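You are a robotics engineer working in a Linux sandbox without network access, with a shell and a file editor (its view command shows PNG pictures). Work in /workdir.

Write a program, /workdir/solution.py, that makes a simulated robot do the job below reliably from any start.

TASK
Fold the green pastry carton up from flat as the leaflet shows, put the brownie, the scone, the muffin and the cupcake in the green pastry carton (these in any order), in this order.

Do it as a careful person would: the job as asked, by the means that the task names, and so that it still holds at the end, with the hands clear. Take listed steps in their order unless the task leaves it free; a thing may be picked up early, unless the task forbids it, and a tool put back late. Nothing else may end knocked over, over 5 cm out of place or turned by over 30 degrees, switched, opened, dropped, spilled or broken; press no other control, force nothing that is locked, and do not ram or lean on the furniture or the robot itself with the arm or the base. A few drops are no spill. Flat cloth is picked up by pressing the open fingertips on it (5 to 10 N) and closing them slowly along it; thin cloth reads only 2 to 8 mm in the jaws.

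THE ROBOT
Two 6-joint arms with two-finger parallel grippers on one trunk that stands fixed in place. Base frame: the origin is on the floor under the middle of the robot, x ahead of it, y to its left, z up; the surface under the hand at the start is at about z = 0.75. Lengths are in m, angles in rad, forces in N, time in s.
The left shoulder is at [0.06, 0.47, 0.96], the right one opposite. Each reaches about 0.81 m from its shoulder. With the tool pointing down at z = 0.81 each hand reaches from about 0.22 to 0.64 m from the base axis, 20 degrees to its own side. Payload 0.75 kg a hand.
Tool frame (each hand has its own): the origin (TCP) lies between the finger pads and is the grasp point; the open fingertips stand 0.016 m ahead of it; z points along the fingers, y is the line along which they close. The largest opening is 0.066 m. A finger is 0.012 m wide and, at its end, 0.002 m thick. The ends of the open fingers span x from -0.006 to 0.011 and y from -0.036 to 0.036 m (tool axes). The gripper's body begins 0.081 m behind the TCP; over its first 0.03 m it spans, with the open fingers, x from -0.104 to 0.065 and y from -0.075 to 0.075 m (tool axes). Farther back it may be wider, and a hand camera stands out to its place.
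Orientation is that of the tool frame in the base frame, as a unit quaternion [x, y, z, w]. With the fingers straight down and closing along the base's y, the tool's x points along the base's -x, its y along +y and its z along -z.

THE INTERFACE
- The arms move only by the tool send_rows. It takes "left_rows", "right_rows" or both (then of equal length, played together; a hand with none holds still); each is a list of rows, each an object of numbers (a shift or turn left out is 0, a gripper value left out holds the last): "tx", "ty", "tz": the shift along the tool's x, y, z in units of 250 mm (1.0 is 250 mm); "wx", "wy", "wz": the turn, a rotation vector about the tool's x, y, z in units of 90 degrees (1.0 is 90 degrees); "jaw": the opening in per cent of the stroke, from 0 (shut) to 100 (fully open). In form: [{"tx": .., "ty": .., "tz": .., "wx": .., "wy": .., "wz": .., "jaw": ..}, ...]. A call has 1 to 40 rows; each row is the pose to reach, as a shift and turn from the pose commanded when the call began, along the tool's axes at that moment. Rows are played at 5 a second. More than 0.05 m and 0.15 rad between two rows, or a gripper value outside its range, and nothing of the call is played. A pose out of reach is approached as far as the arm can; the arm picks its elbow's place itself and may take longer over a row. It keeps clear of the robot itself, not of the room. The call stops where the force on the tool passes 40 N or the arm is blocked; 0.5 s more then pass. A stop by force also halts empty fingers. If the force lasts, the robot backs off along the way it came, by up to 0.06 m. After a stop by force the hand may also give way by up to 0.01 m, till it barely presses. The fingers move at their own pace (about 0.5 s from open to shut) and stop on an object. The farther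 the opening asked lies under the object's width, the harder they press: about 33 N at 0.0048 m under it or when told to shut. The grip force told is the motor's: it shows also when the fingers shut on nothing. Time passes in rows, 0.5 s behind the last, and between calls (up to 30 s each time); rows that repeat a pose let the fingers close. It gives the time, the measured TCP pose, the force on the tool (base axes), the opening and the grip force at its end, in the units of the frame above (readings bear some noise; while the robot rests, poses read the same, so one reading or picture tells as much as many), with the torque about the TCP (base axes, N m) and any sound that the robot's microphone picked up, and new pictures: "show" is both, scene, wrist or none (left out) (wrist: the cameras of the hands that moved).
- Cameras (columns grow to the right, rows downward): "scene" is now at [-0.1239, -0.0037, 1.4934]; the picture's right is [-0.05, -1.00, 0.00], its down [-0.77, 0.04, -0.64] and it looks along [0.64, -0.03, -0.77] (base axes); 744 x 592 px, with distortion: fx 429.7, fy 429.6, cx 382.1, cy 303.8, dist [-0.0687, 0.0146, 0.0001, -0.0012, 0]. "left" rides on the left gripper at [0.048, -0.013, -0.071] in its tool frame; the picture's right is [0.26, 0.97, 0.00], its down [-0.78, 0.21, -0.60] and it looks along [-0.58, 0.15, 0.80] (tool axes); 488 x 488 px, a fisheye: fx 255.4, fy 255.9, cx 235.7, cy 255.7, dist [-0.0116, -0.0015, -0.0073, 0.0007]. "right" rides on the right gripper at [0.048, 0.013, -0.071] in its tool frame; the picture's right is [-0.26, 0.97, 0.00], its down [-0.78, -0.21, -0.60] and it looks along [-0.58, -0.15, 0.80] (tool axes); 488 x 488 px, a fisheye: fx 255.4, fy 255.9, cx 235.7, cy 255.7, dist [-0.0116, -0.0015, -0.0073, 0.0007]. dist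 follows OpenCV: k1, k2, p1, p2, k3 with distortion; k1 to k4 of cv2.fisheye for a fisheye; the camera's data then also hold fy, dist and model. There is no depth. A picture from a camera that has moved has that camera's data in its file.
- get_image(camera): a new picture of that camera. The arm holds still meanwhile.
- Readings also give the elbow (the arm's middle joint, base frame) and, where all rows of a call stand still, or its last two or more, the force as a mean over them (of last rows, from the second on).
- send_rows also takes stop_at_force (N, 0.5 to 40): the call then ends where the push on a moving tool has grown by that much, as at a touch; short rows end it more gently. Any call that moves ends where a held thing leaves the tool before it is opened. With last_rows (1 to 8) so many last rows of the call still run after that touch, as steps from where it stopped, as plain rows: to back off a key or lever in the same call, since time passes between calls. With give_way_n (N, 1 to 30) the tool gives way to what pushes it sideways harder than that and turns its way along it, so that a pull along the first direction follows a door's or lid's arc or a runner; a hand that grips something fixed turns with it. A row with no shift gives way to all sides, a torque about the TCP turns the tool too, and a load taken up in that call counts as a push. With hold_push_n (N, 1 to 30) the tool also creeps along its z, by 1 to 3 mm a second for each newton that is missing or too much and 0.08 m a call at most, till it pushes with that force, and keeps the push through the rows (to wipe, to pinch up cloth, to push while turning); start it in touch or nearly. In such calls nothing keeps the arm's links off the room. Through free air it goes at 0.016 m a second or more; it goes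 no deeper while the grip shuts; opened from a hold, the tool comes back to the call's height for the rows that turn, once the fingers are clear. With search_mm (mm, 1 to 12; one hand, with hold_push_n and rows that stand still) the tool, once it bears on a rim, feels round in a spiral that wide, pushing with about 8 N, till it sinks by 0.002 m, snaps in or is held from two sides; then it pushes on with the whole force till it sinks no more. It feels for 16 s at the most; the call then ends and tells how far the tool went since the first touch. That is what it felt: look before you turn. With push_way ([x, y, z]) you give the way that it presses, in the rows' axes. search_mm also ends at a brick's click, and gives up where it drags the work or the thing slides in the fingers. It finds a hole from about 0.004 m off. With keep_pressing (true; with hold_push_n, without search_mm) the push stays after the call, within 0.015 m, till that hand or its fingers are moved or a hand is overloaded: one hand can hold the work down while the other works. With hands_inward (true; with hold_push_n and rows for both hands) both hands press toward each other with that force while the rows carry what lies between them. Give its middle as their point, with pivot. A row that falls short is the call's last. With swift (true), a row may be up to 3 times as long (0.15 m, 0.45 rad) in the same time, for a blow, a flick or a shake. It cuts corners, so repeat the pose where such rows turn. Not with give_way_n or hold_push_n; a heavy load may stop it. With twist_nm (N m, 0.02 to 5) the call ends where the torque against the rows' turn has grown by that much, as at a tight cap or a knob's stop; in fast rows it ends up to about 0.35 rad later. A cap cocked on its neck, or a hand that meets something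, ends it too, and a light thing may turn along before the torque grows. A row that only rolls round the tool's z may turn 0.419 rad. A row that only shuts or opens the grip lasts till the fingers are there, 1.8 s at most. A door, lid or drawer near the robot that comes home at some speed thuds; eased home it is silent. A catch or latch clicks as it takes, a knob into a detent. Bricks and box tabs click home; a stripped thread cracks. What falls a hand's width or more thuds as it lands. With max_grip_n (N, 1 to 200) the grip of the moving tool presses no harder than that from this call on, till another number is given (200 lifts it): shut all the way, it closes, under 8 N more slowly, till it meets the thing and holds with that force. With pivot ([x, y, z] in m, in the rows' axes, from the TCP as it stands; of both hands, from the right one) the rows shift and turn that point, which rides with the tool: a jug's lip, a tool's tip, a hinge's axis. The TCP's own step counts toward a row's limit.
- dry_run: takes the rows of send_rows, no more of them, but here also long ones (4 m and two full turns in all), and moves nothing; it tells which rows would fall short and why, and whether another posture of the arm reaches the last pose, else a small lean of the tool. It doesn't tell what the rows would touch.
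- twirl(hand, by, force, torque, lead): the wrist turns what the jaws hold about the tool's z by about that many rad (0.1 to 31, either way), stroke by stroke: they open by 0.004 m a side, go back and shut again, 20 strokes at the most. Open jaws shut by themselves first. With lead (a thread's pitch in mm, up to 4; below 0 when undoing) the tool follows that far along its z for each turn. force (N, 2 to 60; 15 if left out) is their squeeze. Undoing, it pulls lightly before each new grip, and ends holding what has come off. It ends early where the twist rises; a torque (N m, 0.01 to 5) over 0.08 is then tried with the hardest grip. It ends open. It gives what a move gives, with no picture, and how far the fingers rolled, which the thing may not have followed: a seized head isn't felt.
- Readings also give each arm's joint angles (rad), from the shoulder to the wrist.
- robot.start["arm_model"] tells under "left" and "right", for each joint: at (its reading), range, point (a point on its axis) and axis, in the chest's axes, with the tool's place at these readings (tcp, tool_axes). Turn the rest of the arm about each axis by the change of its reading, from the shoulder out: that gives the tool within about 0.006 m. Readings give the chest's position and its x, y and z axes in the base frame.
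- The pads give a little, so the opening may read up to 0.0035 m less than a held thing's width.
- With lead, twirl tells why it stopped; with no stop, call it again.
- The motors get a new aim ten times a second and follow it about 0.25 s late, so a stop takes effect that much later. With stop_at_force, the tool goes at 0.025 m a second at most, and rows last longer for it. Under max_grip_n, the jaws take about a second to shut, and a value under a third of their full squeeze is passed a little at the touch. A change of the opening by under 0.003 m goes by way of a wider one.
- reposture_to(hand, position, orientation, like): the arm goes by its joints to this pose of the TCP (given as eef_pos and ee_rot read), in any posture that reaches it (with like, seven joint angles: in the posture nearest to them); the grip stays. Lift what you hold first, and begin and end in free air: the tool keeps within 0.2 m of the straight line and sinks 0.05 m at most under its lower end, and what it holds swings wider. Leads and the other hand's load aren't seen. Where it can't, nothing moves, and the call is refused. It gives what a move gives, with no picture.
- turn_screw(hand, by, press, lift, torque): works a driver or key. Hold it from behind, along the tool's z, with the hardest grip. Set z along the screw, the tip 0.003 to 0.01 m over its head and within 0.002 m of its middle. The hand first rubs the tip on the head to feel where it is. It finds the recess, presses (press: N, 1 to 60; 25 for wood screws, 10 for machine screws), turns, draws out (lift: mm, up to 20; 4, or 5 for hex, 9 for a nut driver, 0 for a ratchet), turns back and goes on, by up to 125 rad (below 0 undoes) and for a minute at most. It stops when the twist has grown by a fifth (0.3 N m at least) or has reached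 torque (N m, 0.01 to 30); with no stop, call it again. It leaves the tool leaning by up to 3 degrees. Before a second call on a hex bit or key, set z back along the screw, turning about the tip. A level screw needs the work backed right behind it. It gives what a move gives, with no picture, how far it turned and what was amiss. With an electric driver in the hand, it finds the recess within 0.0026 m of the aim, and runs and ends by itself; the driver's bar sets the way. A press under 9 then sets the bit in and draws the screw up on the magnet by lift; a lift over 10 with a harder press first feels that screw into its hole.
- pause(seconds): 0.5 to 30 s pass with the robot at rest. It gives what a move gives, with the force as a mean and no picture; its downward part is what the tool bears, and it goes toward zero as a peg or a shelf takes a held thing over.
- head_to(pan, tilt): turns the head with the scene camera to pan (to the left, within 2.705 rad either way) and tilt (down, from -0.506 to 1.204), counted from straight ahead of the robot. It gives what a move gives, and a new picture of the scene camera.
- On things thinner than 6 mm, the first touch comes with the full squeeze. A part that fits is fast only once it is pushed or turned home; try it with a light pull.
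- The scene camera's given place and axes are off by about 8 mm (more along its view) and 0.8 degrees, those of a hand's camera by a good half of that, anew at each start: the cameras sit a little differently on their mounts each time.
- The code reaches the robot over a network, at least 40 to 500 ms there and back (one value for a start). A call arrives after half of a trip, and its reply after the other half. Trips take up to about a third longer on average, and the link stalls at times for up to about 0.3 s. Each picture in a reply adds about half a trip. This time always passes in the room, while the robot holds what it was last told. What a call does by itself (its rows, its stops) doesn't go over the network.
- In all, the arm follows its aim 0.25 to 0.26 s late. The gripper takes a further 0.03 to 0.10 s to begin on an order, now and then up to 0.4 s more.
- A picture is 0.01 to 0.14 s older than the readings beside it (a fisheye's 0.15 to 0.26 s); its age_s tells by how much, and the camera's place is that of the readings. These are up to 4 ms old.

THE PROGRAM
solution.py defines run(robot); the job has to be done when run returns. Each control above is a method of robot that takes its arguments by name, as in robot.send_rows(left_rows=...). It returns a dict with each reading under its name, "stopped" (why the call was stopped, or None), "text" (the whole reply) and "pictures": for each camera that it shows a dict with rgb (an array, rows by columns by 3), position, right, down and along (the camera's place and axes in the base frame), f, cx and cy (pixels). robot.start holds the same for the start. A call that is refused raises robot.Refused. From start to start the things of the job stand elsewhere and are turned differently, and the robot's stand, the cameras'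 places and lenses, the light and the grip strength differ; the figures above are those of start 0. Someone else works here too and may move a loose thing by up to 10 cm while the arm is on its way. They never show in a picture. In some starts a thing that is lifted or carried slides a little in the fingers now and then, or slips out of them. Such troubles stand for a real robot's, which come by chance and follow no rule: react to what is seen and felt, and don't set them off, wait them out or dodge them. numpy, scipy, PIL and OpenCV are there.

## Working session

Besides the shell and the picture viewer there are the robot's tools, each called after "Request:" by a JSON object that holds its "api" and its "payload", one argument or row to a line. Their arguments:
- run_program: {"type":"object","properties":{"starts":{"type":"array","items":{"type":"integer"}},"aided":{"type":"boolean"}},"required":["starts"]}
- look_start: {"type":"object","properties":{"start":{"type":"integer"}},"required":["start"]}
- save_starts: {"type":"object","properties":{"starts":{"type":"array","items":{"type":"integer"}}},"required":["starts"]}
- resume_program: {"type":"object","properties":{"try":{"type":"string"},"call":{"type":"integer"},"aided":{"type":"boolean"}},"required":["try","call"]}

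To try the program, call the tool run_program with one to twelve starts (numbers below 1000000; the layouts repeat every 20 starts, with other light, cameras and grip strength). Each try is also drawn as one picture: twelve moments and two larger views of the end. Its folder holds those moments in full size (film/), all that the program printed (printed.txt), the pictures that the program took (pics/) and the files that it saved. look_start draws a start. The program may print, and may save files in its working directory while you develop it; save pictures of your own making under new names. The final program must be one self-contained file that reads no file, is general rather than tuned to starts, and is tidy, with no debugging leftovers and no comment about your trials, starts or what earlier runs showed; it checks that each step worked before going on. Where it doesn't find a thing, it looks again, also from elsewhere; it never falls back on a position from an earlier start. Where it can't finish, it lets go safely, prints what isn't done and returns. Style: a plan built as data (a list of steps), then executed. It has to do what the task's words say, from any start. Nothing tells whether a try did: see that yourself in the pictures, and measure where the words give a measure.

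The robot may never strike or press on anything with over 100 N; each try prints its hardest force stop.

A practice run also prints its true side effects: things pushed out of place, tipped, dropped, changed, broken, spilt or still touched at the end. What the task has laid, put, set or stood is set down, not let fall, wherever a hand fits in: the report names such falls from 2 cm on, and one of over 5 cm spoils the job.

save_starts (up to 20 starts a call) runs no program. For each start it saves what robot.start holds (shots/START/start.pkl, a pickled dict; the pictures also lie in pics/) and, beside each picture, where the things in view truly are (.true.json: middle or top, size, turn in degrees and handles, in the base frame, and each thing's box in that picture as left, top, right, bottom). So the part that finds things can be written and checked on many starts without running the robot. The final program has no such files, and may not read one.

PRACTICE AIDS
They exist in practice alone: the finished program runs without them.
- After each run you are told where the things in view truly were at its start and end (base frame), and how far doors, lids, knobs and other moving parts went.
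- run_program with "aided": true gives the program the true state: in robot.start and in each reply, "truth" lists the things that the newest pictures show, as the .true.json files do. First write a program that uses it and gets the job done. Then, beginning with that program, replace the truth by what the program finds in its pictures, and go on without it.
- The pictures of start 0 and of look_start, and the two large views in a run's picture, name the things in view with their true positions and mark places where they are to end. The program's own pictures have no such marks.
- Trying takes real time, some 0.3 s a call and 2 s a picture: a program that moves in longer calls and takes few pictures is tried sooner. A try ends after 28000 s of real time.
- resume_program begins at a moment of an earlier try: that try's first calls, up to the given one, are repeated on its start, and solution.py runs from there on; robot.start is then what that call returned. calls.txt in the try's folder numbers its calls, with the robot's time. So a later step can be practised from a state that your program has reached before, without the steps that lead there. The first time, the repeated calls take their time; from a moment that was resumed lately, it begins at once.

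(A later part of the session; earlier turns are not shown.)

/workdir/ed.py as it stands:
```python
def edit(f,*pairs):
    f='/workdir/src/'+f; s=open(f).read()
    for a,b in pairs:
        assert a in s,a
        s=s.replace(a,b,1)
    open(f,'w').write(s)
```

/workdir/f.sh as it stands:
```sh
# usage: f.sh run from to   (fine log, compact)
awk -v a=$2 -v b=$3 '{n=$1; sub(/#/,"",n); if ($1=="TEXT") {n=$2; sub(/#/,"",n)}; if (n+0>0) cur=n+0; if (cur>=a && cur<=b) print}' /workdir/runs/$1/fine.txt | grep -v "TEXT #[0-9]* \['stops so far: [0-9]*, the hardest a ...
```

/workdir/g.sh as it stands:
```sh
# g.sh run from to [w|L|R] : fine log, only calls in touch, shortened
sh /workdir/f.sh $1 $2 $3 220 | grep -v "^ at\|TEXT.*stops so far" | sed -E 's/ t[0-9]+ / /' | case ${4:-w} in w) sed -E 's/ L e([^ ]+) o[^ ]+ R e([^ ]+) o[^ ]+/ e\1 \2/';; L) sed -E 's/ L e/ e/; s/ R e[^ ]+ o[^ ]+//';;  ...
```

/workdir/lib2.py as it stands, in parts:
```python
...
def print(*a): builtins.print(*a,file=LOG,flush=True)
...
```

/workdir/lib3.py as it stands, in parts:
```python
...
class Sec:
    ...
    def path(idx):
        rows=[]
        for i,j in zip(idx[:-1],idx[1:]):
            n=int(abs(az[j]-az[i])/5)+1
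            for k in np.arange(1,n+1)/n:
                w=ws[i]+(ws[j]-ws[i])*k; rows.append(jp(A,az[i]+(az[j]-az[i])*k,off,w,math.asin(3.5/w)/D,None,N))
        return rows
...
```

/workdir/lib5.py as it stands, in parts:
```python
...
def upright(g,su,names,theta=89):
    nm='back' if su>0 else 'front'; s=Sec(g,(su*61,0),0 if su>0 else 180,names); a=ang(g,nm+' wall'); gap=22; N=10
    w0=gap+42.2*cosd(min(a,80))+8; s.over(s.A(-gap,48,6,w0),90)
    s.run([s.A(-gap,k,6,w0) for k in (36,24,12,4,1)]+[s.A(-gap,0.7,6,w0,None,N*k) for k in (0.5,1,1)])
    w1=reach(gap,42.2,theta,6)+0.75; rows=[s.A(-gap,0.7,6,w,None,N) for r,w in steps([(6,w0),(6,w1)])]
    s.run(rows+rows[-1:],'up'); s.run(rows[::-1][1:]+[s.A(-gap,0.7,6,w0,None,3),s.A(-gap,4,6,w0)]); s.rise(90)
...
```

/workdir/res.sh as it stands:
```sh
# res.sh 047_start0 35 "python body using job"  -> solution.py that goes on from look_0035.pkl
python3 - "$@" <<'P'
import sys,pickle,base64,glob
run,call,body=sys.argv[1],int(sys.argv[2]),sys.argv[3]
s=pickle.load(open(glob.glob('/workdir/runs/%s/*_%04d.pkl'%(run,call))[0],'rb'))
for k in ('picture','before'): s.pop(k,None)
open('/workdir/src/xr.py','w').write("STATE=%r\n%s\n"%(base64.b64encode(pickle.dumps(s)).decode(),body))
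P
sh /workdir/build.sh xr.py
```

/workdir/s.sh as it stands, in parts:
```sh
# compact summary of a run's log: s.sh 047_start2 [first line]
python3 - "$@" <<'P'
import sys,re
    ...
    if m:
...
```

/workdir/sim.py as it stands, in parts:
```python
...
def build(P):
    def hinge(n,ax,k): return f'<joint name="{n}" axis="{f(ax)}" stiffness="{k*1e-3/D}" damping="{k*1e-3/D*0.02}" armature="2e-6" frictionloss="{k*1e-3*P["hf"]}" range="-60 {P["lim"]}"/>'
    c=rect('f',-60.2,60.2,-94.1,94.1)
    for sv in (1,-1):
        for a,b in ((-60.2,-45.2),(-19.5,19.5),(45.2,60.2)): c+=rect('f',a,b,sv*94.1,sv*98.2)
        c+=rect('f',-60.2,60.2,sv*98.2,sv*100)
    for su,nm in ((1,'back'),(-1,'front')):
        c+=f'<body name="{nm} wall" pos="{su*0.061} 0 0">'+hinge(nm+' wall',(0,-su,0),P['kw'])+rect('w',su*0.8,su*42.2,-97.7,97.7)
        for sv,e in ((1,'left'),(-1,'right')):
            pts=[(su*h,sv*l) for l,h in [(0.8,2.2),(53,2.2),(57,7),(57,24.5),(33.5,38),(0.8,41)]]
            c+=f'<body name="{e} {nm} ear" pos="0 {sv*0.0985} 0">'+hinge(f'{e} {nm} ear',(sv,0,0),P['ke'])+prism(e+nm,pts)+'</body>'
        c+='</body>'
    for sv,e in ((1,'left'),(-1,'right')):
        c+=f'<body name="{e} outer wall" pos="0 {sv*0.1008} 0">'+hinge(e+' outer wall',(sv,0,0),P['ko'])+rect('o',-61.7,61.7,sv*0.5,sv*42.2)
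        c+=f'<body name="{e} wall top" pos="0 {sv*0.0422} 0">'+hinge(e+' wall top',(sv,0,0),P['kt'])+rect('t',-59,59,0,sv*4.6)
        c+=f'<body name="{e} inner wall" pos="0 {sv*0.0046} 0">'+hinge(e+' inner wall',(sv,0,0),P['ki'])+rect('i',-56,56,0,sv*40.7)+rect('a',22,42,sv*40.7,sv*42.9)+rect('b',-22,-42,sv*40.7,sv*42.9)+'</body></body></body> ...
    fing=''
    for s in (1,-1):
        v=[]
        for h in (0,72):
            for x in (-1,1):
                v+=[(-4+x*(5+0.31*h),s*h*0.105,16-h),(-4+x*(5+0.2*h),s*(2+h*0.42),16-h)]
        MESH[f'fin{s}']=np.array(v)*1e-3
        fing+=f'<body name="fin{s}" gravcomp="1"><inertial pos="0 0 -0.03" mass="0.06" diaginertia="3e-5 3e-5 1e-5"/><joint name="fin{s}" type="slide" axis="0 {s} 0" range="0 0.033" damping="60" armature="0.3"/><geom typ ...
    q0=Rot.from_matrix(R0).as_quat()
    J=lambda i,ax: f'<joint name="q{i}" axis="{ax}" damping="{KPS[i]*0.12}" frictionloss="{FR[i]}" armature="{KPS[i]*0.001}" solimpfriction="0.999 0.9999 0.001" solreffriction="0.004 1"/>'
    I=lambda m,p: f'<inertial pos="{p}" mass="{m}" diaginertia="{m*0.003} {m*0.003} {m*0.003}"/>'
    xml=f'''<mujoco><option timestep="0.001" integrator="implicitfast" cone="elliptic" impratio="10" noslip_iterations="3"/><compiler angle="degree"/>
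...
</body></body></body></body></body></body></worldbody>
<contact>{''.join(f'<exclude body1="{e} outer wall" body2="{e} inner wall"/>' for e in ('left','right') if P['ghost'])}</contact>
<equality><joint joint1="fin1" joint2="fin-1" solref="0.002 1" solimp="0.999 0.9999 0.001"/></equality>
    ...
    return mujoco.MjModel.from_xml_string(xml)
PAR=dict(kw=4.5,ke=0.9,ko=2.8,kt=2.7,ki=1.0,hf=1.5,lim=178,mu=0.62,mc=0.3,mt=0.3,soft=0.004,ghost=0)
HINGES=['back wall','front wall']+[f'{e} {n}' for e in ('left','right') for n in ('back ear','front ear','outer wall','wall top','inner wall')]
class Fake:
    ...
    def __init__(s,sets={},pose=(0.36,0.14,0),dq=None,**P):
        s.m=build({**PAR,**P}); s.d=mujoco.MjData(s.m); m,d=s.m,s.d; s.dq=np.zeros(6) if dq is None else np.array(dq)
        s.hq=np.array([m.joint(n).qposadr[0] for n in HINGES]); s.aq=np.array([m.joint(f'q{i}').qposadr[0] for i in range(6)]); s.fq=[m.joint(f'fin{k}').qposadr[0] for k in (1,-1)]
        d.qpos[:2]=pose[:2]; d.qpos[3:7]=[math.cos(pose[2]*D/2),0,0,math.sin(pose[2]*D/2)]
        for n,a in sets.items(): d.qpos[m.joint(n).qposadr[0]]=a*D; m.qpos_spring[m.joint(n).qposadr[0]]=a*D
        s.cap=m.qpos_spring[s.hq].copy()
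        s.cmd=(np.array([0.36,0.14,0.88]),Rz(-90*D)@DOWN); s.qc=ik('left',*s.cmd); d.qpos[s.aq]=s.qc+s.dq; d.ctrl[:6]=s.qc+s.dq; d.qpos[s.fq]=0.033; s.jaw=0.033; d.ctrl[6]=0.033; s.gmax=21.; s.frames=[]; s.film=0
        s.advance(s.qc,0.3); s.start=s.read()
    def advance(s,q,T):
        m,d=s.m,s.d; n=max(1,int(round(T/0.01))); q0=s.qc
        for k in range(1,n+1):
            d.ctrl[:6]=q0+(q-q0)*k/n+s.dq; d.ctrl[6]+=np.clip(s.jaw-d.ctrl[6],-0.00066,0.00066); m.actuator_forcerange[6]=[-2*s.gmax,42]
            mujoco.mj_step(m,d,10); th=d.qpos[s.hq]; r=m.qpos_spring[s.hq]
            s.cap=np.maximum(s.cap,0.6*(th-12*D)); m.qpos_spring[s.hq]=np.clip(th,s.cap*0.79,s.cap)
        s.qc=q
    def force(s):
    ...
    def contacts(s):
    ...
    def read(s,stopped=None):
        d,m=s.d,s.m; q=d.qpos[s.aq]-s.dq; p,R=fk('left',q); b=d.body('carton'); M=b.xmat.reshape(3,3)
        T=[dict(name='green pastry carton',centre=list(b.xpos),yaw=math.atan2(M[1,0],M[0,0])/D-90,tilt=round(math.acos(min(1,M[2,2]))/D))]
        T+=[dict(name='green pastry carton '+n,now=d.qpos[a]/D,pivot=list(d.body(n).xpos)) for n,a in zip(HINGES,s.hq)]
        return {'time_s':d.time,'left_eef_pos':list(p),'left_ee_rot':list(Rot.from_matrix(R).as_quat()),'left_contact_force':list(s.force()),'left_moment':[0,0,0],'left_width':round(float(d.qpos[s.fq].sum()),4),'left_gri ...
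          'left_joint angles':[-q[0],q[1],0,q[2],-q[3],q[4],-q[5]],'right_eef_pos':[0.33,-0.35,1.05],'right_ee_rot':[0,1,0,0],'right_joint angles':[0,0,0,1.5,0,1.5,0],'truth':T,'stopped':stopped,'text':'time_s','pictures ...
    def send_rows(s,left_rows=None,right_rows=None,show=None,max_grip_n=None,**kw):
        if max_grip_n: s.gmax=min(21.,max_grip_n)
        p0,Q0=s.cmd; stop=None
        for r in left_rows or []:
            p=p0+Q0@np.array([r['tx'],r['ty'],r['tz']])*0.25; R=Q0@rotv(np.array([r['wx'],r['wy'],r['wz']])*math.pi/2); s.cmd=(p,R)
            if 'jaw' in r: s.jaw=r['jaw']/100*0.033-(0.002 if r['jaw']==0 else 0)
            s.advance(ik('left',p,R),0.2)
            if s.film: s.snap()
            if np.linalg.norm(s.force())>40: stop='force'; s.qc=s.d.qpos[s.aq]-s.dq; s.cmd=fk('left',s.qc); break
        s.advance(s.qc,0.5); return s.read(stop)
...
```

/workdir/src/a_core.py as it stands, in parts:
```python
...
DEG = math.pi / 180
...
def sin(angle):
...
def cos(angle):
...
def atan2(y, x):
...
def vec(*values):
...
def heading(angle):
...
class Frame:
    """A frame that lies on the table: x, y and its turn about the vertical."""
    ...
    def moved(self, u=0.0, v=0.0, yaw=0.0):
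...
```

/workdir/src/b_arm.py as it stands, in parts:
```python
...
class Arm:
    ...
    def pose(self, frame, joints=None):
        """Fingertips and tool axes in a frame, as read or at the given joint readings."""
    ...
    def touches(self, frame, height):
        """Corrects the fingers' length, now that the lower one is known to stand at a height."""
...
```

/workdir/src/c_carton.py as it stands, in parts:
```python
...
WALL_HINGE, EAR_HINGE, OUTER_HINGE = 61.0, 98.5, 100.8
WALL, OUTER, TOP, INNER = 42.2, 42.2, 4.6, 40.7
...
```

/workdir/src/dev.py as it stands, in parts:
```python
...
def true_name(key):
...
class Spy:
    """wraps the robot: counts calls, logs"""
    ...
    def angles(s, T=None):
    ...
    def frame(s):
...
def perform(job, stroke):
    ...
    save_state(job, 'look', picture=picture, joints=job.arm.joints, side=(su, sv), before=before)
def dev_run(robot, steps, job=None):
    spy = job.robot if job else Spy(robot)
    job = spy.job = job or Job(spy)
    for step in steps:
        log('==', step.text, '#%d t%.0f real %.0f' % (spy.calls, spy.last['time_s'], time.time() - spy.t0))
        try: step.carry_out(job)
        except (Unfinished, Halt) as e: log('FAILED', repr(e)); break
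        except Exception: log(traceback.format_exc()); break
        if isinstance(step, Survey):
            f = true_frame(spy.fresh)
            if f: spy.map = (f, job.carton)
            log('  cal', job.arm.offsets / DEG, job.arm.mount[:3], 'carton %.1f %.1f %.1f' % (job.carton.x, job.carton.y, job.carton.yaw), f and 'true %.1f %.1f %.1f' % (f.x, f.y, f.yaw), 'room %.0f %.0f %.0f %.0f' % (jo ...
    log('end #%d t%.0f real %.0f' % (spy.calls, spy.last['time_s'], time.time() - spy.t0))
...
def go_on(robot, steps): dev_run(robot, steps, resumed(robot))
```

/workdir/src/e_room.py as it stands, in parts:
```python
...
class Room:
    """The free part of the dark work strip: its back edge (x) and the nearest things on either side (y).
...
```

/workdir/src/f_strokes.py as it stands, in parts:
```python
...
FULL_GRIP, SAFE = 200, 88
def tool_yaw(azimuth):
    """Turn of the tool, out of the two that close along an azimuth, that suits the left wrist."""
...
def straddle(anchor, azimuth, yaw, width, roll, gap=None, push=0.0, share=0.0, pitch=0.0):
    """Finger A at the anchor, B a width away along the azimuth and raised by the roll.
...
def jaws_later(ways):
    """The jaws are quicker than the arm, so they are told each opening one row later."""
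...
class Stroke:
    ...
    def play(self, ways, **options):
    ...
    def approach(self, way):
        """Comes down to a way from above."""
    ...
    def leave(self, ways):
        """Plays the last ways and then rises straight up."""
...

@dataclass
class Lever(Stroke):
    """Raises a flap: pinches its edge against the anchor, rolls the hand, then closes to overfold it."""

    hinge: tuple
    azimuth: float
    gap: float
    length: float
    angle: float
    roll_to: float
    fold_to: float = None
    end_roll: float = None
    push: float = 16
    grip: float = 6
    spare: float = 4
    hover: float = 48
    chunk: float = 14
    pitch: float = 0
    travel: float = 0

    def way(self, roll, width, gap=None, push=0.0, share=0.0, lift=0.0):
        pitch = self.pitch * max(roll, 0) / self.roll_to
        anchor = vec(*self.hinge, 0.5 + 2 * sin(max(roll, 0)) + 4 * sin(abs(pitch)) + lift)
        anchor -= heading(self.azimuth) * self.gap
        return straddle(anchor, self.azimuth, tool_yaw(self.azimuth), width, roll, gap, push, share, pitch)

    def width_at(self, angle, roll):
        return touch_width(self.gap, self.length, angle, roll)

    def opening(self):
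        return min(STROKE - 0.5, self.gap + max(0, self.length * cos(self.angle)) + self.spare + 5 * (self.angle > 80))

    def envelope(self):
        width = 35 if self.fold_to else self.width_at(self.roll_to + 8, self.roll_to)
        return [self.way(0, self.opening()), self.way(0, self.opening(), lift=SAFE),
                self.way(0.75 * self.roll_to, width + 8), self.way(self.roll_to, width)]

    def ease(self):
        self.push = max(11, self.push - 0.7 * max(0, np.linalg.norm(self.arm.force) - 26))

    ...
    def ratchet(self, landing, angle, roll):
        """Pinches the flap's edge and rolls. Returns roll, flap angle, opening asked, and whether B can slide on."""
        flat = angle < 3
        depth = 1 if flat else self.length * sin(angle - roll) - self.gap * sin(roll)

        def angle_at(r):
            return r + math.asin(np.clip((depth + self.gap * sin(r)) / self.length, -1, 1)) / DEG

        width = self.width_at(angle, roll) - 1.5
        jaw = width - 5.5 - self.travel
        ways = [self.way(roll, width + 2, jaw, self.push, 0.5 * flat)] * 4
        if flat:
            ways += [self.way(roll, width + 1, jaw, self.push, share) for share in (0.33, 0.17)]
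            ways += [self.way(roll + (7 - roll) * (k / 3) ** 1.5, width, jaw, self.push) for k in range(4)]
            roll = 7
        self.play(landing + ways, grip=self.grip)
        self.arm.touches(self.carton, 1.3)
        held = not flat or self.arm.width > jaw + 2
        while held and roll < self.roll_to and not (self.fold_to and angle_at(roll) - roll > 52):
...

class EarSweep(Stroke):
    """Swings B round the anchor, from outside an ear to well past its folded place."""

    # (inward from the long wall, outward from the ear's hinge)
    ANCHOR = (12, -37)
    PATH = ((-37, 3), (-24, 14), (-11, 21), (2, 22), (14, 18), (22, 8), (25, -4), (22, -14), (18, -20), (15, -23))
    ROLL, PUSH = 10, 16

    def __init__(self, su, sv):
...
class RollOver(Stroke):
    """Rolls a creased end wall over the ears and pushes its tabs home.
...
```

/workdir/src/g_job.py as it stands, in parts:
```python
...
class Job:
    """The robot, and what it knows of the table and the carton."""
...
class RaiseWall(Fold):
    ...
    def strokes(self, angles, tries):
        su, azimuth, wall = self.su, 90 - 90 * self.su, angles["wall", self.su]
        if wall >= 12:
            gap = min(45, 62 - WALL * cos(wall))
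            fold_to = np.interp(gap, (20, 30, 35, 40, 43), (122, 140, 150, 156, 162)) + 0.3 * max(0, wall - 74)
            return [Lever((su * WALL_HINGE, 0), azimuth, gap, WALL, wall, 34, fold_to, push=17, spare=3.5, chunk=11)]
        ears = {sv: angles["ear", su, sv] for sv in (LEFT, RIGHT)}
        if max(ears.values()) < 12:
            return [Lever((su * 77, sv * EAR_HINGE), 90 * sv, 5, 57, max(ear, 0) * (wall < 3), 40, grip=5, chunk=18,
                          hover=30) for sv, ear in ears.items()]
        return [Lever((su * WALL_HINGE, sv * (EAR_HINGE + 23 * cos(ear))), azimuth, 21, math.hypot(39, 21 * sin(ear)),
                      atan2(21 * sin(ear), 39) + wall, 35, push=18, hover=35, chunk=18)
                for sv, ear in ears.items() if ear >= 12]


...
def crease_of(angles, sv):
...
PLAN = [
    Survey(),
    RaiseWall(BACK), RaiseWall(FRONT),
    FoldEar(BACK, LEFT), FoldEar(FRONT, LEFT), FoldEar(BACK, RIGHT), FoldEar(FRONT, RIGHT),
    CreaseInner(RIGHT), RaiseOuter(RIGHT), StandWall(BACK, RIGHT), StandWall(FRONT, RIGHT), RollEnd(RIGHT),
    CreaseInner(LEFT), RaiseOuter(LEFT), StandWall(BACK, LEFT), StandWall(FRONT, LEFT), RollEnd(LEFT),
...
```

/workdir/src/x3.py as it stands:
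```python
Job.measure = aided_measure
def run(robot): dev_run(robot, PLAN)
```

```bash
cd /workdir
python3 - <<'E'
from ed import edit
edit('dev.py',("def dev_run(","Job.measure = aided_measure\ndef dev_run("))
open('src/x3.py','w').write("def run(robot): dev_run(robot, PLAN)\n")
edit('f_strokes.py',
("""        jaw = width - 5.5 - self.travel
""","""        jaw = width - 5.5
"""),
("""    travel: float = 0
""",""),
("""class EarSweep(Stroke):""",'''@dataclass
class Scissor(Stroke):
    """Shuts the jaws on a half-raised flap while the hand rises: A climbs its face until it is clamped upright."""

    hinge: tuple
    azimuth: float
    length: float
    angle: float
    hover: float = 48

    def way(self, width, climb, up, gap=None, push=0.0):
        return straddle(vec(*self.hinge, up) + heading(self.azimuth) * climb, self.azimuth, tool_yaw(self.azimuth),
                        width, 0, gap, push)

    def opening(self):
        return self.length * cos(self.angle) + 9

    def envelope(self):
        return [self.way(self.opening(), -3, up) for up in (1, SAFE)] + [self.way(36, -6, 24)]

    def run(self):
        width, depth = self.opening(), self.length * sin(self.angle) - 0.5
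        self.approach(self.way(width, -3, self.hover))
        self.play([self.way(width, -3, z) for z in np.linspace(self.hover, 1.5, 2 + int(self.hover / 9))[1:]]
                  + [self.way(width, -3, 1, push=5)] * 3)
        self.arm.touches(self.carton, 1.4)
        ways = [self.way(width - 7, -1, 1, 0, 5)] * 2
        for up in np.linspace(2, 24, 10):
            slant = math.asin(min(1, (depth + up) / self.length))
            ways.append(self.way(depth / math.tan(slant), up / math.tan(slant), up + 1, 0, 3))
        for first in range(0, 12, 3):
            self.play(ways[first:first + 3], grip=12)
        shut = ways[-1].place
        self.play([self.way(1.5, -0.75, 25, 0)._replace(place=shut + (self.way(0, 0, 25).place - shut) * k)
                   for k in (0.25, 0.5, 0.75, 1, 1)], grip=FULL_GRIP)
        self.leave([self.way(gap, -gap / 6, 25) for gap in (12, 24, 36, 36)])


class EarSweep(Stroke):'''))
edit('g_job.py',
("""        if wall >= 12:
""","""        if 9 <= wall < 40:
            return [Scissor((su * WALL_HINGE, 0), azimuth, WALL, wall)]
        if wall >= 40:
"""))
E
sh res.sh 047_start0 28 "
class Try(RaiseWall):
    tries=4
def run(robot): go_on(robot,[Try(BACK)])"
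```

```text
(no output)
```

Request:
{"api": "resume_program", "payload": {
  "try": "047_start0",
  "call": 28,
  "aided": true
}}

```text
start 0: the program ran to its end; ended at 170 s after 44 calls; force stops 0; side effects: none; picture: runs/049_start0/film.png
truly, at the start (base frame, m): green pastry carton middle [0.287, 0.125, 0.751], turned -83.0 degrees; brownie middle [0.363, -0.296, 0.767], turned -105.0 degrees; green pastry carton inside top [0.291, 0.126, 0.752], turned -83.0 degrees; scone middle [0.276, -0.274, 0.77], turned -95.0 degrees; muffin middle [0.299, -0.187, 0.776], turned -90.0 degrees; cupcake middle [0.386, -0.209, 0.78], turned -100.0 degrees; sponge middle [0.53, -0.32, 0.766]; green pastry carton right outer wall middle [0.303, 0.004, 0.751], turned to 0.0 degrees (shut 90.0, open 0.0); green pastry carton right wall top middle [0.306, -0.019, 0.751], turned to 0.0 degrees (shut 90.0, open 0.0); green pastry carton right inner wall middle [0.308, -0.041, 0.751], turned to 0.0 degrees (shut 90.0, open 0.0); green pastry carton right front ear middle [0.223, -0.008, 0.751], turned to 0.0 degrees (shut 90.0, open 0.0); green pastry carton right back ear middle [0.383, 0.012, 0.751], turned to 0.0 degrees (shut 90.0, open 0.0); green pastry carton front wall middle [0.206, 0.115, 0.751], turned to 0.0 degrees (shut 90.0, open 0.0); green pastry carton back wall middle [0.369, 0.136, 0.751], turned to 0.0 degrees (shut 90.0, open 0.0); marker pen middle [0.53, -0.22, 0.759], turned -2.0 degrees; steel platter middle [0.331, -0.242, 0.755], turned -105.0 degrees
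truly, at the end (base frame, m): green pastry carton middle [0.262, 0.1, 0.751], turned -81.0 degrees; brownie middle [0.363, -0.296, 0.767], turned -105.0 degrees; green pastry carton inside top [0.266, 0.1, 0.752], turned -81.0 degrees; scone middle [0.276, -0.274, 0.77], turned -95.0 degrees; muffin middle [0.299, -0.187, 0.776], turned -90.0 degrees; cupcake middle [0.386, -0.209, 0.78], turned -100.0 degrees; green pastry carton back wall middle [0.338, 0.111, 0.765], turned to 42.0 degrees (shut 90.0, open 0.0); green pastry carton right back ear middle [0.356, -0.012, 0.764], turned to -0.3 degrees (shut 90.0, open 0.0); green pastry carton left back ear middle [0.313, 0.233, 0.77], turned to 16.3 degrees (shut 90.0, open 0.0); green pastry carton right outer wall middle [0.281, -0.021, 0.751], turned to 0.1 degrees (shut 90.0, open 0.0); green pastry carton front wall middle [0.181, 0.087, 0.751], turned to 0.7 degrees (shut 90.0, open 0.0); green pastry carton left outer wall middle [0.243, 0.22, 0.751], turned to 0.2 degrees (shut 90.0, open 0.0); green pastry carton right wall top middle [0.285, -0.044, 0.751], turned to -0.1 degrees (shut 90.0, open 0.0); green pastry carton left wall top middle [0.24, 0.243, 0.751], turned to 0.7 degrees (shut 90.0, open 0.0); green pastry carton right inner wall middle [0.288, -0.067, 0.751], turned to -0.0 degrees (shut 90.0, open 0.0); order card middle [0.5, 0.05, 0.75], turned -88.0 degrees
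truly, parts that move: green pastry carton right outer wall turns from 90 (shut) to 0 (open) degrees: 0 at the start, -0.8 to 0.2 on the way, 0.1 at the end; green pastry carton right wall top turns from 90 (shut) to 0 (open) degrees: 0 at the start, -0.1 to 0 on the way, -0.1 at the end; green pastry carton right inner wall turns from 90 (shut) to 0 (open) degrees: 0 at the start, -0.1 to 0 on the way, -0 at the end; green pastry carton right front ear turns from 90 (shut) to 0 (open) degrees: 0 at the start, 0 to 0.1 on the way, 0.1 at the end; green pastry carton right back ear turns from 90 (shut) to 0 (open) degrees: 0 at the start, -0.3 to 0 on the way, -0.3 at the end; green pastry carton front wall turns from 90 (shut) to 0 (open) degrees: 0 at the start, 0 to 1.2 on the way, 0.7 at the end; green pastry carton back wall turns from 90 (shut) to 0 (open) degrees: 0 at the start, 0 to 81.7 on the way, 42 at the end; green pastry carton left outer wall turns from 90 (shut) to 0 (open) degrees: 0 at the start, 0 to 4.2 on the way, 0.2 at the end
```

```bash
cd /workdir; sh s.sh 049_start0; sh g.sh 049_start0 28 40
```

```text
== raise the back wall #28 t76 real 0
 #28 Scissor s26 -> 293,127,10 W14/0 e16/? 0/0
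 #38 Scissor s33 -> 263,122,9 W18/1 e16/? 0/0
 #48 Scissor s65 -> 239,117,9 W30/1 e16/? 0/0
 #58 Drag(299,117,9 ) s-4 -> 303,112,10 W29/1 e16/? 0/0
 #62 Scissor s27 -> 273,106,10 W42/1 e16/? 0/?
FAILED Unfinished('the flap does not stay up')
end #72 real 121

 #28 Scissor slack 26
 #29 n7 [59.4 -1.3 87.1] [109.5 -1.5 87.2] w50.1 g0 F-6,4,2 W 12/0 e16/? -0/? c0,0,0
 #30 n4 [58.4 1.8 46.3] [108.5 2 46] w50.1 g0 F-0,-2,3 W 12/0 e16/? -0/? c0,0,0
 #31 n9 [58.4 1.8 1.2] [108.6 2.1 1] w50.2 g1 F-1,1,10 W 12/0 e16/? -0/? c0,0,0
 #32 n3 [63.1 0.9 1.5] [102.7 0.7 1.3] w39.6 g2 F-8,6,7 W 13/0 e16/? -0/? c-0,-0,-0
 #33 n3 [77.6 1.6 5.7] [100.7 1.6 5.5] w23.1 g0 F-2,2,-4 W 14/0 e16/? -0/? c-2,-0,-0
 #34 n3 [88.6 1.7 12.6] [88.6 1.7 12.6] w0.0 g0 F4,-4,-3 W 14/0 e16/? -0/? c-7,-1,-0
 #35 n3 [81.4 2.1 18.3] [81.4 2.1 18.3] w0.0 g0 F8,-7,-4 W 14/0 e16/? -0/? c-7,-1,-0
 #36 n5 [58.4 1.2 22.3] [58.4 1.2 22.3] w0.0 g0 F7,-7,-4 W 14/0 e16/? -0/? c-7,-1,-0
 #37 n8 [52.9 1.1 86.1] [88.5 1 85.9] w35.6 g0 F-1,-0,-5 W 14/0 e16/? -0/? c-7,-1,-0
 #38 n9 [37.6 19.7 111.4] [37.4 -45.9 110.9] w65.7 g0 F7,-7,-2 W 14/0 e16/? -0/0 c-7,-1,-0
 #38 Scissor slack 33
 #39 n7 [59.5 -1.1 89.1] [109.2 -1.2 89.4] w49.7 g0 F-6,7,1 W 14/0 e16/? -0/? c0,0,0
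 #40 n4 [58.6 1.1 47.4] [108.3 1.3 47.3] w49.7 g0 F-0,1,2 W 14/0 e16/? -0/? c0,0,0
```

```bash
cd /workdir; sh g.sh 049_start0 41 72 | grep -v " n[4789] "
```

```text
 #42 n3 [68.4 1.3 3.2] [101.7 1.4 3.2] w33.3 g1 F-6,6,3 W 14/-0 e16/? -0/? c-1,-0,-0
 #43 n3 [76.5 1.7 7.1] [99.6 1.7 7.1] w23.1 g5 F-1,-1,-3 W 19/-0 e16/? -0/? c-2,0,-0
 #44 n3 [79.6 4.1 13.7] [94.3 4.1 13.5] w14.7 g8 F6,-5,-4 W 27/1 e16/? -0/? c-5,2,0
 #45 n3 [73.9 3.1 19.3] [86.1 3 19.2] w12.2 g10 F7,-7,-4 W 29/1 e16/? -0/? c-12,1,-0
 #46 n5 [60.2 -0 24.2] [64 -0 24.2] w3.8 g33 F8,-7,-2 W 40/1 e16/? -0/? c-30,-0,-1
 #48 Scissor slack 65
 #52 n3 [65.7 -0.9 2.6] [100.7 -0.9 2.5] w35.0 g5 F-4,3,2 W 20/1 e16/? -0/? c1,-0,-0
 #53 n3 [73.4 -1.2 7.2] [98.6 -1.2 7.2] w25.2 g4 F2,-3,-3 W 27/1 e16/? -0/? c0,-0,-0
 #54 n3 [76.5 1 14.1] [92.8 1 14.1] w16.3 g7 F7,-7,-1 W 38/1 e16/? -0/? c-2,1,-0
 #55 n3 [69.1 1.8 21.1] [81.8 1.8 21] w12.7 g10 F6,-7,-3 W 42/1 e16/? -0/? c-10,2,-0
 #56 n5 [58.5 -1.6 25.3] [65 -1.6 25.3] w6.5 g12 F7,-7,-2 W 63/1 e16/? -0/? c-16,-1,-1
 #58 Drag(299,117,9 ) slack -4
 #59 n14 [36.1 -31.2 87.3] [36.6 28.3 87.1] w59.5 g0 F5,-8,-3 W 30/1 e16/? -0/0 c0,0,0
 #61 n22 [112.7 -38.7 86.1] [112.5 20.8 86.3] w59.5 g0 F1,-0,-5 W 29/1 e16/? -0/? c62,-15,1
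 #62 n16 [41 19.7 112.3] [41.3 -46 112.4] w65.7 g0 F4,-3,-4 W 29/1 e16/? -0/0 c3,-5,1
 #62 Scissor slack 27
 #66 n3 [63.4 0.2 2.9] [96.8 0.5 2.8] w33.4 g2 F-3,2,-2 W 31/1 e16/? -0/? c-0,-0,0
 #67 n3 [68.5 -0.3 8.1] [91.5 -0.1 8] w23.0 g7 F3,-5,1 W 40/1 e16/? -0/? c-1,-1,-0
 #68 n3 [66.9 2.2 14.7] [80.9 2.2 14.6] w14.0 g7 F7,-6,-1 W 53/1 e16/? -0/? c-5,1,0
 #69 n3 [54.8 -0.6 22.3] [58.6 -0.6 22.3] w3.8 g15 F6,-6,-2 W 78/1 e16/? -0/? c-11,-1,-0
 #70 n5 [54.5 -1 23] [56.8 -1 23] w2.3 g12 F6,-8,-4 W 82/1 e16/? -0/? c-10,-1,-0
FAILED Unfinished('the flap does not stay up')
end #72 real 121
```

```bash
cd /workdir; python3 - <<'E'
s=open('sim.py').read()
s=s.replace("(-4+x*(5+0.31*h)","(3+x*(5+0.31*h)").replace("(-4+x*(5+0.2*h)","(3+x*(5+0.2*h)")
s=s.replace("PAR=dict(kw=4.5,ke=0.9,ko=2.8,kt=2.7,ki=1.0,hf=1.5,lim=178,mu=0.62,mc=0.3,mt=0.3,soft=0.004,ghost=0)",
 "PAR=dict(kw=5.5,ke=1.1,ko=3.4,kt=3.3,ki=3.1,hf=1.3,lim=178,mu=0.7,mc=0.35,mt=0.3,soft=0.004,ghost=0,floor=0.2,decay=28,G=21)")
s=s.replace("s.m=build({**PAR,**P});","s.P={**PAR,**P}; s.m=build(s.P);")
s=s.replace("s.cap=m.qpos_spring[s.hq].copy()","s.cap=m.qpos_spring[s.hq].copy(); s.hj=np.array([m.joint(n).id for n in HINGES]); s.k0=m.jnt_stiffness[s.hj].copy(); s.latched=set(); s.heard=''; s.soften()")
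s=s.replace("s.gmax=21.;","s.gmax=s.P['G'];")
s=s.replace("""            s.cap=np.maximum(s.cap,0.6*(th-12*D)); m.qpos_spring[s.hq]=np.clip(th,s.cap*0.79,s.cap)
""","""            s.cap=np.maximum(s.cap,0.6*(th-12*D)); s.soften()
            for e,i in (('left',4),('right',9)):
                if e not in s.latched and abs(th[i]/D-90)<6 and th[i+1]/D>86 and abs(th[i:i+3].sum()/D-270)<3.5: s.latched.add(e); s.heard='click, click'
                if e in s.latched: s.cap[i:i+3]=np.array([90,88,93])*D; m.qpos_spring[s.hq[i:i+3]]=s.cap[i:i+3]; m.jnt_stiffness[s.hj[i:i+3]]=s.k0[i:i+3]*4
""")
s=s.replace("    def advance(s,q,T):","""    def soften(s):
        s.m.qpos_spring[s.hq]=s.cap*0.92; s.m.jnt_stiffness[s.hj]=s.k0*(s.P['floor']+(1-s.P['floor'])*np.exp(-s.cap/D/s.P['decay']))
    def advance(s,q,T):""")
s=s.replace("d.ctrl[:6]=q0+(q-q0)*k/n+s.dq; d.ctrl[6]+=np.clip(s.jaw-d.ctrl[6],-0.00066,0.00066);","d.ctrl[:6]=q0+(q-q0)*k/n+s.dq; d.ctrl[6]+=np.clip(s.jaw-d.ctrl[6],-0.00066 if s.gmax>15 else -0.00015,0.00066);")
s=s.replace("if max_grip_n: s.gmax=min(21.,max_grip_n)","if max_grip_n: s.gmax=min(s.P['G'],max_grip_n)\n        s.heard=''")
s=s.replace("for r in left_rows or []:","for i,r in enumerate(left_rows or []):").replace("stop='force'","stop='row %d force'%(i+1)")
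s=s.replace("'text':'time_s'","'text':'time_s'+('\\nheard: '+s.heard if s.heard else '')")
s=s.replace("for n,a in sets.items(): d.qpos[m.joint(n).qposadr[0]]=a*D; m.qpos_spring[m.joint(n).qposadr[0]]=a*D","for n,a in sets.items(): d.qpos[m.joint(n).qposadr[0]]=a*D; m.qpos_spring[m.joint(n).qposadr[0]]=a*D")
s=s.replace("pivot=list(d.body(n).xpos))","pivot=list(d.body(n).xpos),axis=list(d.joint(n).xaxis))")
open('sim2.py','w').write(s)
E
cat > mod.py <<'E'
# runs the program's strokes on my own MuJoCo stand-in:  from mod import *
import os,glob,sys,types
import sim2
os.makedirs('/tmp/mod%d'%os.getpid(),exist_ok=True); os.chdir('/tmp/mod%d'%os.getpid())
exec(''.join(open(f).read() for f in sorted(glob.glob('/workdir/src/[a-p]_*.py')))+open('/workdir/src/dev.py').read())
def setup(sets,pose=(360,140,0),err=(0,0,0),verbose=False,**P):
    global fine,log
    fine=(lambda *a: print(re.sub(r'\s+',' ',' '.join(map(str,a))).replace('[ ','[').replace(' ]',']'),'|',rob.contacts())) if verbose else (lambda *a: None)
    log=fine
    rob=sim2.Fake({true_name(k)[7:]:v for k,v in sets.items()},(pose[0]/1e3,pose[1]/1e3,pose[2]),**P)
    spy=Spy(rob); job=spy.job=Job(spy); job.carton=Frame(*pose).moved(*err); job.angles.update(spy.angles()); job.room=Room(600,600,-400)
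    return rob,spy,job
E
cat > /tmp/t1.py <<'E'
import sys; sys.path.insert(0,'/workdir')
from mod import *
rob,spy,job=setup({('wall',1):14/0.92},verbose=True)
job.perform(Scissor((61,0),0,WALL,14)); print(spy.angles()['wall',1])
E
time python3 /tmp/t1.py | sed -E 's/ L e.* c/ c/'
```

```text
 #0 t0 Scissor slack 74 | 
 #1 n4 t2 [58. 0.1 87.8] [107.9 0.1 87.8] w49.9 g0 F0,0,0 W 15/-0 c0,0,0 | 
 #2 n4 t3 [58.1 0.1 47.9] [108. 0.1 47.9] w49.9 g0 F0,0,0 W 15/-0 c0,0,0 | 
 #3 n9 t5 [57.6 0.5 1.5] [107.6 0.5 1.4] w50.0 g0 F-0,0,10 W 15/0 carton|fin-1=9.7
 #4 n3 t6 [62. 0. 1.5] [101. 0. 1.1] w39.0 g12 F-1,0,2 W 15/0 carton|fin-1=3.7 back|fin1=11.3 back|fin-1=12.7
 #5 n3 t7 [66.8 1.3 5.7] [105.8 1.3 5.3] w39.0 g12 F-0,-0,-0 W 14/1 carton|fin-1=1.9 back|fin1=11.6 back|fin-1=11.9
 #6 n3 t9 [66.9 1.5 13.4] [105.9 1.5 13.1] w39.0 g12 F0,-0,-0 W 11/1 c5,1,-0 | back|fin1=11.6 back|fin-1=12.3
 #7 n3 t10 [61.4 1. 20.7] [100.3 1.1 20.4] w38.9 g12 F-0,0,-0 W 9/1 c0,0,0 | back|fin1=11.6 back|fin-1=12.3
 #8 n5 t11 [41.3 -0.4 25.] [80.1 -0.3 25.] w38.8 g21 F-0,0,-0 W 9/1 c-20,-1,0 | back|fin1=20.3 back|fin-1=21.5
 #9 n8 t13 [53.4 -0.3 87.9] [92.2 -0.3 87.9] w38.8 g19 F-0,-0,-0 W 9/1 c-8,-1,-0 | back|fin1=18.6 back|fin-1=19.7
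9.03475411470017
real	0m6.931s
user	0m6.579s
sys	0m0.142s
```

```bash
cd /workdir; sed -i "s/rect('w',su\*0.8,su\*42.2,-97.7,97.7)/rect('w',-su*0.6,su*42.2,-97.7,97.7)/; s/rect('o',-61.7,61.7,sv\*0.5,sv\*42.2)/rect('o',-61.7,61.7,-sv*0.5,sv*42.2)/; s/c=rect('f',-60.2,60.2,-94.1,94.1)/c=rect('f',-61,61,-94.1,94.1)/; s/rect('f',-60.2,60.2,sv\*98.2,sv\*100)/rect('f',-60.2,60.2,sv*98.2,sv*100.8)/" sim2.py
sed -i 's|<contact>{|<contact>{"".join(f\x27<exclude body1="carton" body2="{n}"/>\x27 for n in ("back wall","front wall","left outer wall","right outer wall"))}{|' sim2.py
python3 - <<'E'
import re
s=open('/workdir/src/f_strokes.py').read()
a=s.index("    def run(self):\n        width, depth = self.opening()"); b=s.index("class EarSweep")
s=s[:a]+'''    def run(self):
        width, depth = self.opening(), self.length * sin(self.angle) - 0.5
        self.approach(self.way(width, -2, self.hover))
        self.play([self.way(width, -2, z) for z in np.linspace(self.hover, 1.5, 2 + int(self.hover / 9))[1:]]
                  + [self.way(width, -2, 1, push=5)] * 3)
        self.arm.touches(self.carton, 1.4)
        ways = [self.way(width, -2, 1, push=self.PUSH)]
        for width in np.arange(self.length * cos(self.angle), 1, -3.4):
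            slope = min(atan2(depth, width), 40 + 50 * max(0, 1 - width / max(depth, 12)))
            up = min(self.length * sin(slope) - depth, 20)
            ways += [self.way(width, up * cos(slope) / sin(slope), up + 1, push=self.PUSH)] * (1 + (up > 5))
        ways += [self.way(1.5, -0.75, up + 1, 0, push) for push in (self.PUSH, self.PUSH, 4, 4)]
        ways = jaws_later(ways)
        for first in range(0, len(ways), self.PART):
            self.play(ways[first:first + self.PART])
        self.leave([self.way(gap, -gap / 6, up + 2) for gap in (12, 24, 36, 36)])


'''+s[b:]
s=s.replace("""    hover: float = 48

    def way(self, width, climb""","""    hover: float = 48

    PUSH, PART = 8, 3

    def way(self, width, climb""")
open('/workdir/src/f_strokes.py','w').write(s)
E
python3 /tmp/t1.py | sed -E 's/ L e.* c/ c/' | tail -9
```

```text
 #5 n3 t7 [70.7 0.2 5.1] [99. 0.3 4.8] w28.3 g7 F-0,-0,5 W 17/0 c-2,-0,0 | back|fin1=6.6 back|fin-1=7.1
 #6 n3 t9 [74.8 0.3 7.8] [97.4 0.4 7.5] w22.6 g14 F0,-0,8 W 21/0 c-2,-0,0 | back|fin1=14.2 back|fin-1=14.5
 #7 n3 t10 [76.9 0.4 10.5] [95.6 0.4 10.2] w18.7 g11 F1,-0,5 W 25/0 c-3,-0,0 | back|fin1=11.1 back|fin-1=10.5
 #8 n3 t11 [78.6 0.6 16.1] [91.6 0.7 15.9] w13.0 g18 F1,-1,5 W 34/0 c-4,-0,0 | back|fin1=18.2 back|fin-1=15.5
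 #9 n3 t12 [72.7 2.5 21.5] [82.3 2.6 21.6] w9.6 g18 F2,-1,8 W 44/0 c-9,2,0 | back|fin1=19.4 back|fin-1=20.6
 #10 n3 t13 [67.7 3.2 23.8] [76. 3.3 24.] w8.3 g21 F3,-1,9 W 48/1 c-13,3,0 | back|fin1=22.8 back|fin-1=21.8
 #11 n3 t14 [66.7 3.3 24.1] [74.8 3.3 24.3] w8.1 g21 F2,-0,6 W 49/0 c-14,3,0 | back|fin1=21.8 back|fin-1=16.9
 #12 n8 t16 [55.4 0.3 88.2] [91.4 0.3 88.3] w36.0 g0 F0,0,0 W 22/0 c-25,3,0 | 
21.79194458497684
```

```bash
cd /workdir; python3 - <<'E'
s=open('/workdir/src/f_strokes.py').read()
a=s.index("        ways = [self.way(width, -2, 1, push=self.PUSH)]"); b=s.index("class EarSweep")
s=s[:a]+'''        ways = [self.way(width, -2, 1, push=5)]
        for width in np.arange(self.length * cos(self.angle), 1, -3.4):
            share = self.length / math.hypot(width, depth) - 1
            ways += [self.way(width, width * share, depth * share + 1, push=5 - 3 * (width < 2 * depth))] * (1 + (share > 0.8))
        top = self.length - depth
        ways += [self.way(1.5, -0.75, top + lift, 0, push) for lift, push in ((3, 0), (3, 0), (1, 4), (0, 8), (0, 8), (0, 3))]
        ways = jaws_later(ways)
        for first in range(0, len(ways), self.PART):
            self.play(ways[first:first + self.PART])
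        self.leave([self.way(gap, -gap / 6, top) for gap in (12, 24, 36, 36)])


'''+s[b:]
open('/workdir/src/f_strokes.py','w').write(s)
E
python3 /tmp/t1.py | sed -E 's/ L e.* c/ c/' | tail -8
cat > /tmp/t2.py <<'E'
import sys; sys.path.insert(0,'/workdir')
from mod import *
import mod
Scissor.PART=40
r=np.random.RandomState(int(sys.argv[1]))
for i in range(9):
    a=r.uniform(9,32); ea=r.normal(0,1.5); mu=r.uniform(0.55,1.0); e=r.normal(0,1.2); G=r.uniform(16,26)
    rob,spy,job=setup({('wall',1):a/0.92},err=(e,0,0),mu=mu,G=G)
    job.perform(Scissor((61,0),0,WALL,a+ea)); print('a%.0f %+.1f mu%.2f e%.1f G%.0f -> cap %.0f dx %.0f'%(a,ea,mu,e,G,rob.cap[0]/DEG,spy.frame().x-360))
E
python3 /tmp/t2.py 1 > /tmp/o1 & python3 /tmp/t2.py 2 > /tmp/o2; wait; cat /tmp/o1 /tmp/o2 | sort -V
```

```text
 #7 n3 t10 [79.4 -0.3 14.3] [94.1 -0.3 14.1] w14.7 g6 F-0,-0,1 W 31/0 c-3,-1,0 | back|fin1=6.6 back|fin-1=5.9
 #8 n3 t11 [75.2 0.4 23.4] [86.5 0.5 23.3] w11.3 g6 F0,-0,0 W 33/3 c-8,-0,0 | back|fin1=6.7 back|fin-1=5.8
 #9 n3 t12 [69.7 0.4 29.] [75.6 0.4 29.] w5.9 g16 F0,-0,1 W 49/1 c-12,-0,0 | back|fin1=15.9 back|fin-1=12.9
 #10 n3 t13 [58.2 0.2 32.5] [61.8 0.2 32.5] w3.6 g21 F0,0,2 W 63/1 c-18,-0,0 | back|fin1=20.8 back|fin-1=18.7
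 #11 n3 t14 [58.3 0.2 32.5] [61.9 0.2 32.4] w3.6 g21 F1,0,6 W 63/1 c-18,-0,0 | back|fin1=22.2 back|fin-1=26.0
 #12 n1 t15 [58.3 0.2 32.5] [61.9 0.2 32.4] w3.6 g21 F0,0,6 W 63/1 c-18,-0,0 | back|fin1=22.1 back|fin-1=25.3
 #13 n8 t17 [54.8 -0.4 88.3] [90.8 -0.4 88.3] w36.0 g0 F0,0,0 W 31/0 c-33,0,0 | 
30.763897670091726
a9 -1.6 mu0.67 e0.8 G21 -> cap 14 dx -43
a11 +0.8 mu0.79 e-0.1 G23 -> cap 18 dx -41
a14 +1.7 mu0.94 e-1.3 G25 -> cap 28 dx -37
a14 -1.3 mu0.80 e2.1 G17 -> cap 21 dx -38
a16 +1.4 mu0.56 e0.6 G24 -> cap 18 dx -8
a17 +0.8 mu0.68 e-1.5 G19 -> cap 33 dx -33
a17 +1.3 mu0.74 e-2.8 G23 -> cap 34 dx -34
a18 +0.6 mu0.62 e1.6 G23 -> cap 32 dx -29
a19 +0.1 mu0.75 e-0.5 G20 -> cap 21 dx -12
a19 -0.4 mu0.68 e0.6 G17 -> cap 21 dx -10
a19 -1.2 mu0.59 e-0.5 G18 -> cap 25 dx -36
a20 +0.8 mu0.77 e-1.4 G21 -> cap 37 dx -29
a21 -0.2 mu0.59 e-0.8 G17 -> cap 22 dx -14
a23 -0.5 mu0.65 e-0.3 G19 -> cap 43 dx -25
a23 -1.7 mu0.78 e0.1 G18 -> cap 44 dx -24
a27 -0.0 mu0.93 e1.4 G17 -> cap 44 dx -22
a31 +1.5 mu0.70 e0.0 G22 -> cap 44 dx -23
a32 -1.3 mu0.91 e1.2 G17 -> cap 43 dx -21
```

```bash
cd /workdir; cat > /tmp/t3.py <<'E'
import sys; sys.path.insert(0,'/workdir')
from mod import *
def case(outer,crease,ear=80,wall=87,**k):
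    sets={('wall',1):wall/0.92,('wall',-1):wall/0.92,('outer',-1):outer/0.92,('top',-1):3,('inner',-1):(crease-3)/0.92}
    sets.update({('ear',a,b):ear/0.92 for a in (1,-1) for b in (1,-1)})
    return sets
if __name__=='__main__':
    rob,spy,job=setup(case(float(sys.argv[1]),float(sys.argv[2])),pose=(340,220,0),verbose=True,mt=0.5)
    a=spy.angles(); job.perform(RollOver(-1,a['outer',-1],crease_of(a,-1)))
E
sed -i 's/        for n,a in sets.items(): d.qpos\[m.joint(n).qposadr\[0\]\]=a\*D;/        for n,a in sets.items(): d.qpos[m.joint(n).qposadr[0]]=min(a*0.92,88) *D if "ear" not in n else 88*D;/' sim2.py
for o in "56 70" "46 63"; do python3 /tmp/t3.py $o | sed -E 's/ L e.* R e/ e/; s/ t[0-9]+ / /' | sed -n '4,11p' | cut -c1-210; echo; done
```

```text
 #3 n22 [-21.9 -98.8 47.3] [19.4 -63.7 33.1] w56.0 g0 F0,-0,1 W 87/87 e87/87 o71/10/95 c-0,1,-0 | fin-1|rinner=1.2
 #4 n17 [-20.7 -79.4 30.4] [26.2 -54.4 12.7] w56.0 g0 F0,0,2 W 88/88 e89/89 o85/18/117 c-0,1,0 | fin-1|rinner=1.8
 #5 n22 [21.2 -110.2 22.2] [21.1 -72.2 22.3] w38.0 g0 F0,-0,-0 W 87/87 e86/86 o58/4/71 c-6,13,9 | 
 #6 n5 [21.6 -101.4 16.5] [21.5 -81.6 16.6] w19.8 g2 F-0,1,2 W 86/87 e86/86 o63/3/59 c3,18,4 | rbackear|router=2.0 fin1|rbackear=1.9 fin-1|rwalltop=1.3
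 #7 n12 [22.2 -97.5 8.8] [22.2 -90.9 8.9] w6.6 g3 F0,1,3 W 85/86 e88/88 o78/-2/39 c12,9,-0 | rbackear|router=2.6 fin1|rbackear=2.7 fin-1|rwalltop=2.8 fin1|rinner=0.8
 #8 n13 [21.2 -96.1 1.4] [21.2 -93.3 1.4] w2.8 g9 F-1,3,28 W 92/87 e89/88 o83/-2/36 c11,6,-0 | carton|fin1=20.7 rbackear|router=5.9 fin1|rbackear=6.2 fin-1|router=4.9 fin-1|rwalltop=2.2 fin1|rinner=0.8
 #9 n4 [19.9 -95.3 1.5] [20. -92.9 1.5] w2.4 g21 F0,0,0 W 92/87 e89/88 o83/-3/35 c10,6,-0 | carton|fin1=10.6 rbackear|router=14.1 fin1|rbackear=17.0 fin-1|router=18.8 fin-1|rwalltop=2.7 fin1|rinner=1.1
 #10 n2 [19.5 -94.8 1.6] [19.5 -92.4 1.5] w2.4 g21 F0,-2,4 W 92/87 e89/89 o86/-3/35 c10,7,-0 | carton|fin1=13.8 rbackear|router=16.3 fin1|rbackear=18.4 fin-1|router=22.0 fin-1|rwalltop=1.9 fin1|rinner=0.9

 #3 n22 [-22.7 -100. 47.8] [18.5 -64.8 33.4] w56.0 g0 F-0,-0,1 W 88/88 e87/87 o66/13/94 c2,1,1 | fin-1|rinner=1.3
 #4 n17 [-21.9 -92.9 42.] [23. -66.1 20.7] w56.5 g3 F-1,3,18 W 88/88 e89/88 o73/15/105 c2,1,1 | rbackear|rinner=13.5 rfrontear|rinner=10.6 fin-1|rinner=17.7
 #5 n22 [21.1 -110.3 22.2] [21.1 -72.3 22.2] w38.0 g0 F0,-0,-0 W 88/87 e85/85 o49/2/63 c7,20,3 | 
 #6 n5 [22.6 -100.1 16.2] [22.6 -80.4 16.3] w19.7 g2 F-0,1,2 W 85/87 e85/86 o61/3/61 c13,21,-0 | rbackear|router=2.2 fin1|rbackear=1.9 fin-1|rwalltop=1.0
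 #7 n12 [23.3 -99.8 9.7] [23.3 -87.8 9.9] w12.0 g3 F0,1,3 W 84/86 e86/87 o70/1/48 c13,13,-0 | rbackear|router=2.8 fin1|rbackear=2.7 fin-1|rwalltop=2.5 fin1|rinner=0.6
 #8 n13 [22. -96.2 1.4] [22. -93.3 1.5] w2.9 g9 F1,0,14 W 92/86 e89/88 o83/-2/36 c13,5,-0 | carton|fin1=18.1 rbackear|router=2.5 fin1|rbackear=2.8 fin-1|router=6.9 fin-1|rwalltop=2.0 fin1|rinner=0.8
 #9 n4 [20.3 -95.2 1.5] [20.3 -92.9 1.5] w2.3 g21 F0,0,0 W 92/86 e89/88 o83/-2/34 c11,6,-0 | carton|rbackear=4.1 carton|fin1=6.1 lbackear|louter=1.0 rbackear|router=17.1 fin1|rbackear=19.5 fin-1|router=19.7 fin
 #10 n2 [19.8 -94.8 1.6] [19.8 -92.4 1.6] w2.4 g21 F1,-1,2 W 92/86 e89/89 o86/-2/35 c11,7,-1 | carton|fin1=7.7 rbackear|router=13.3 fin1|rbackear=15.1 fin-1|router=19.2 fin-1|rwalltop=2.5 fin1|rinner=0.9
```

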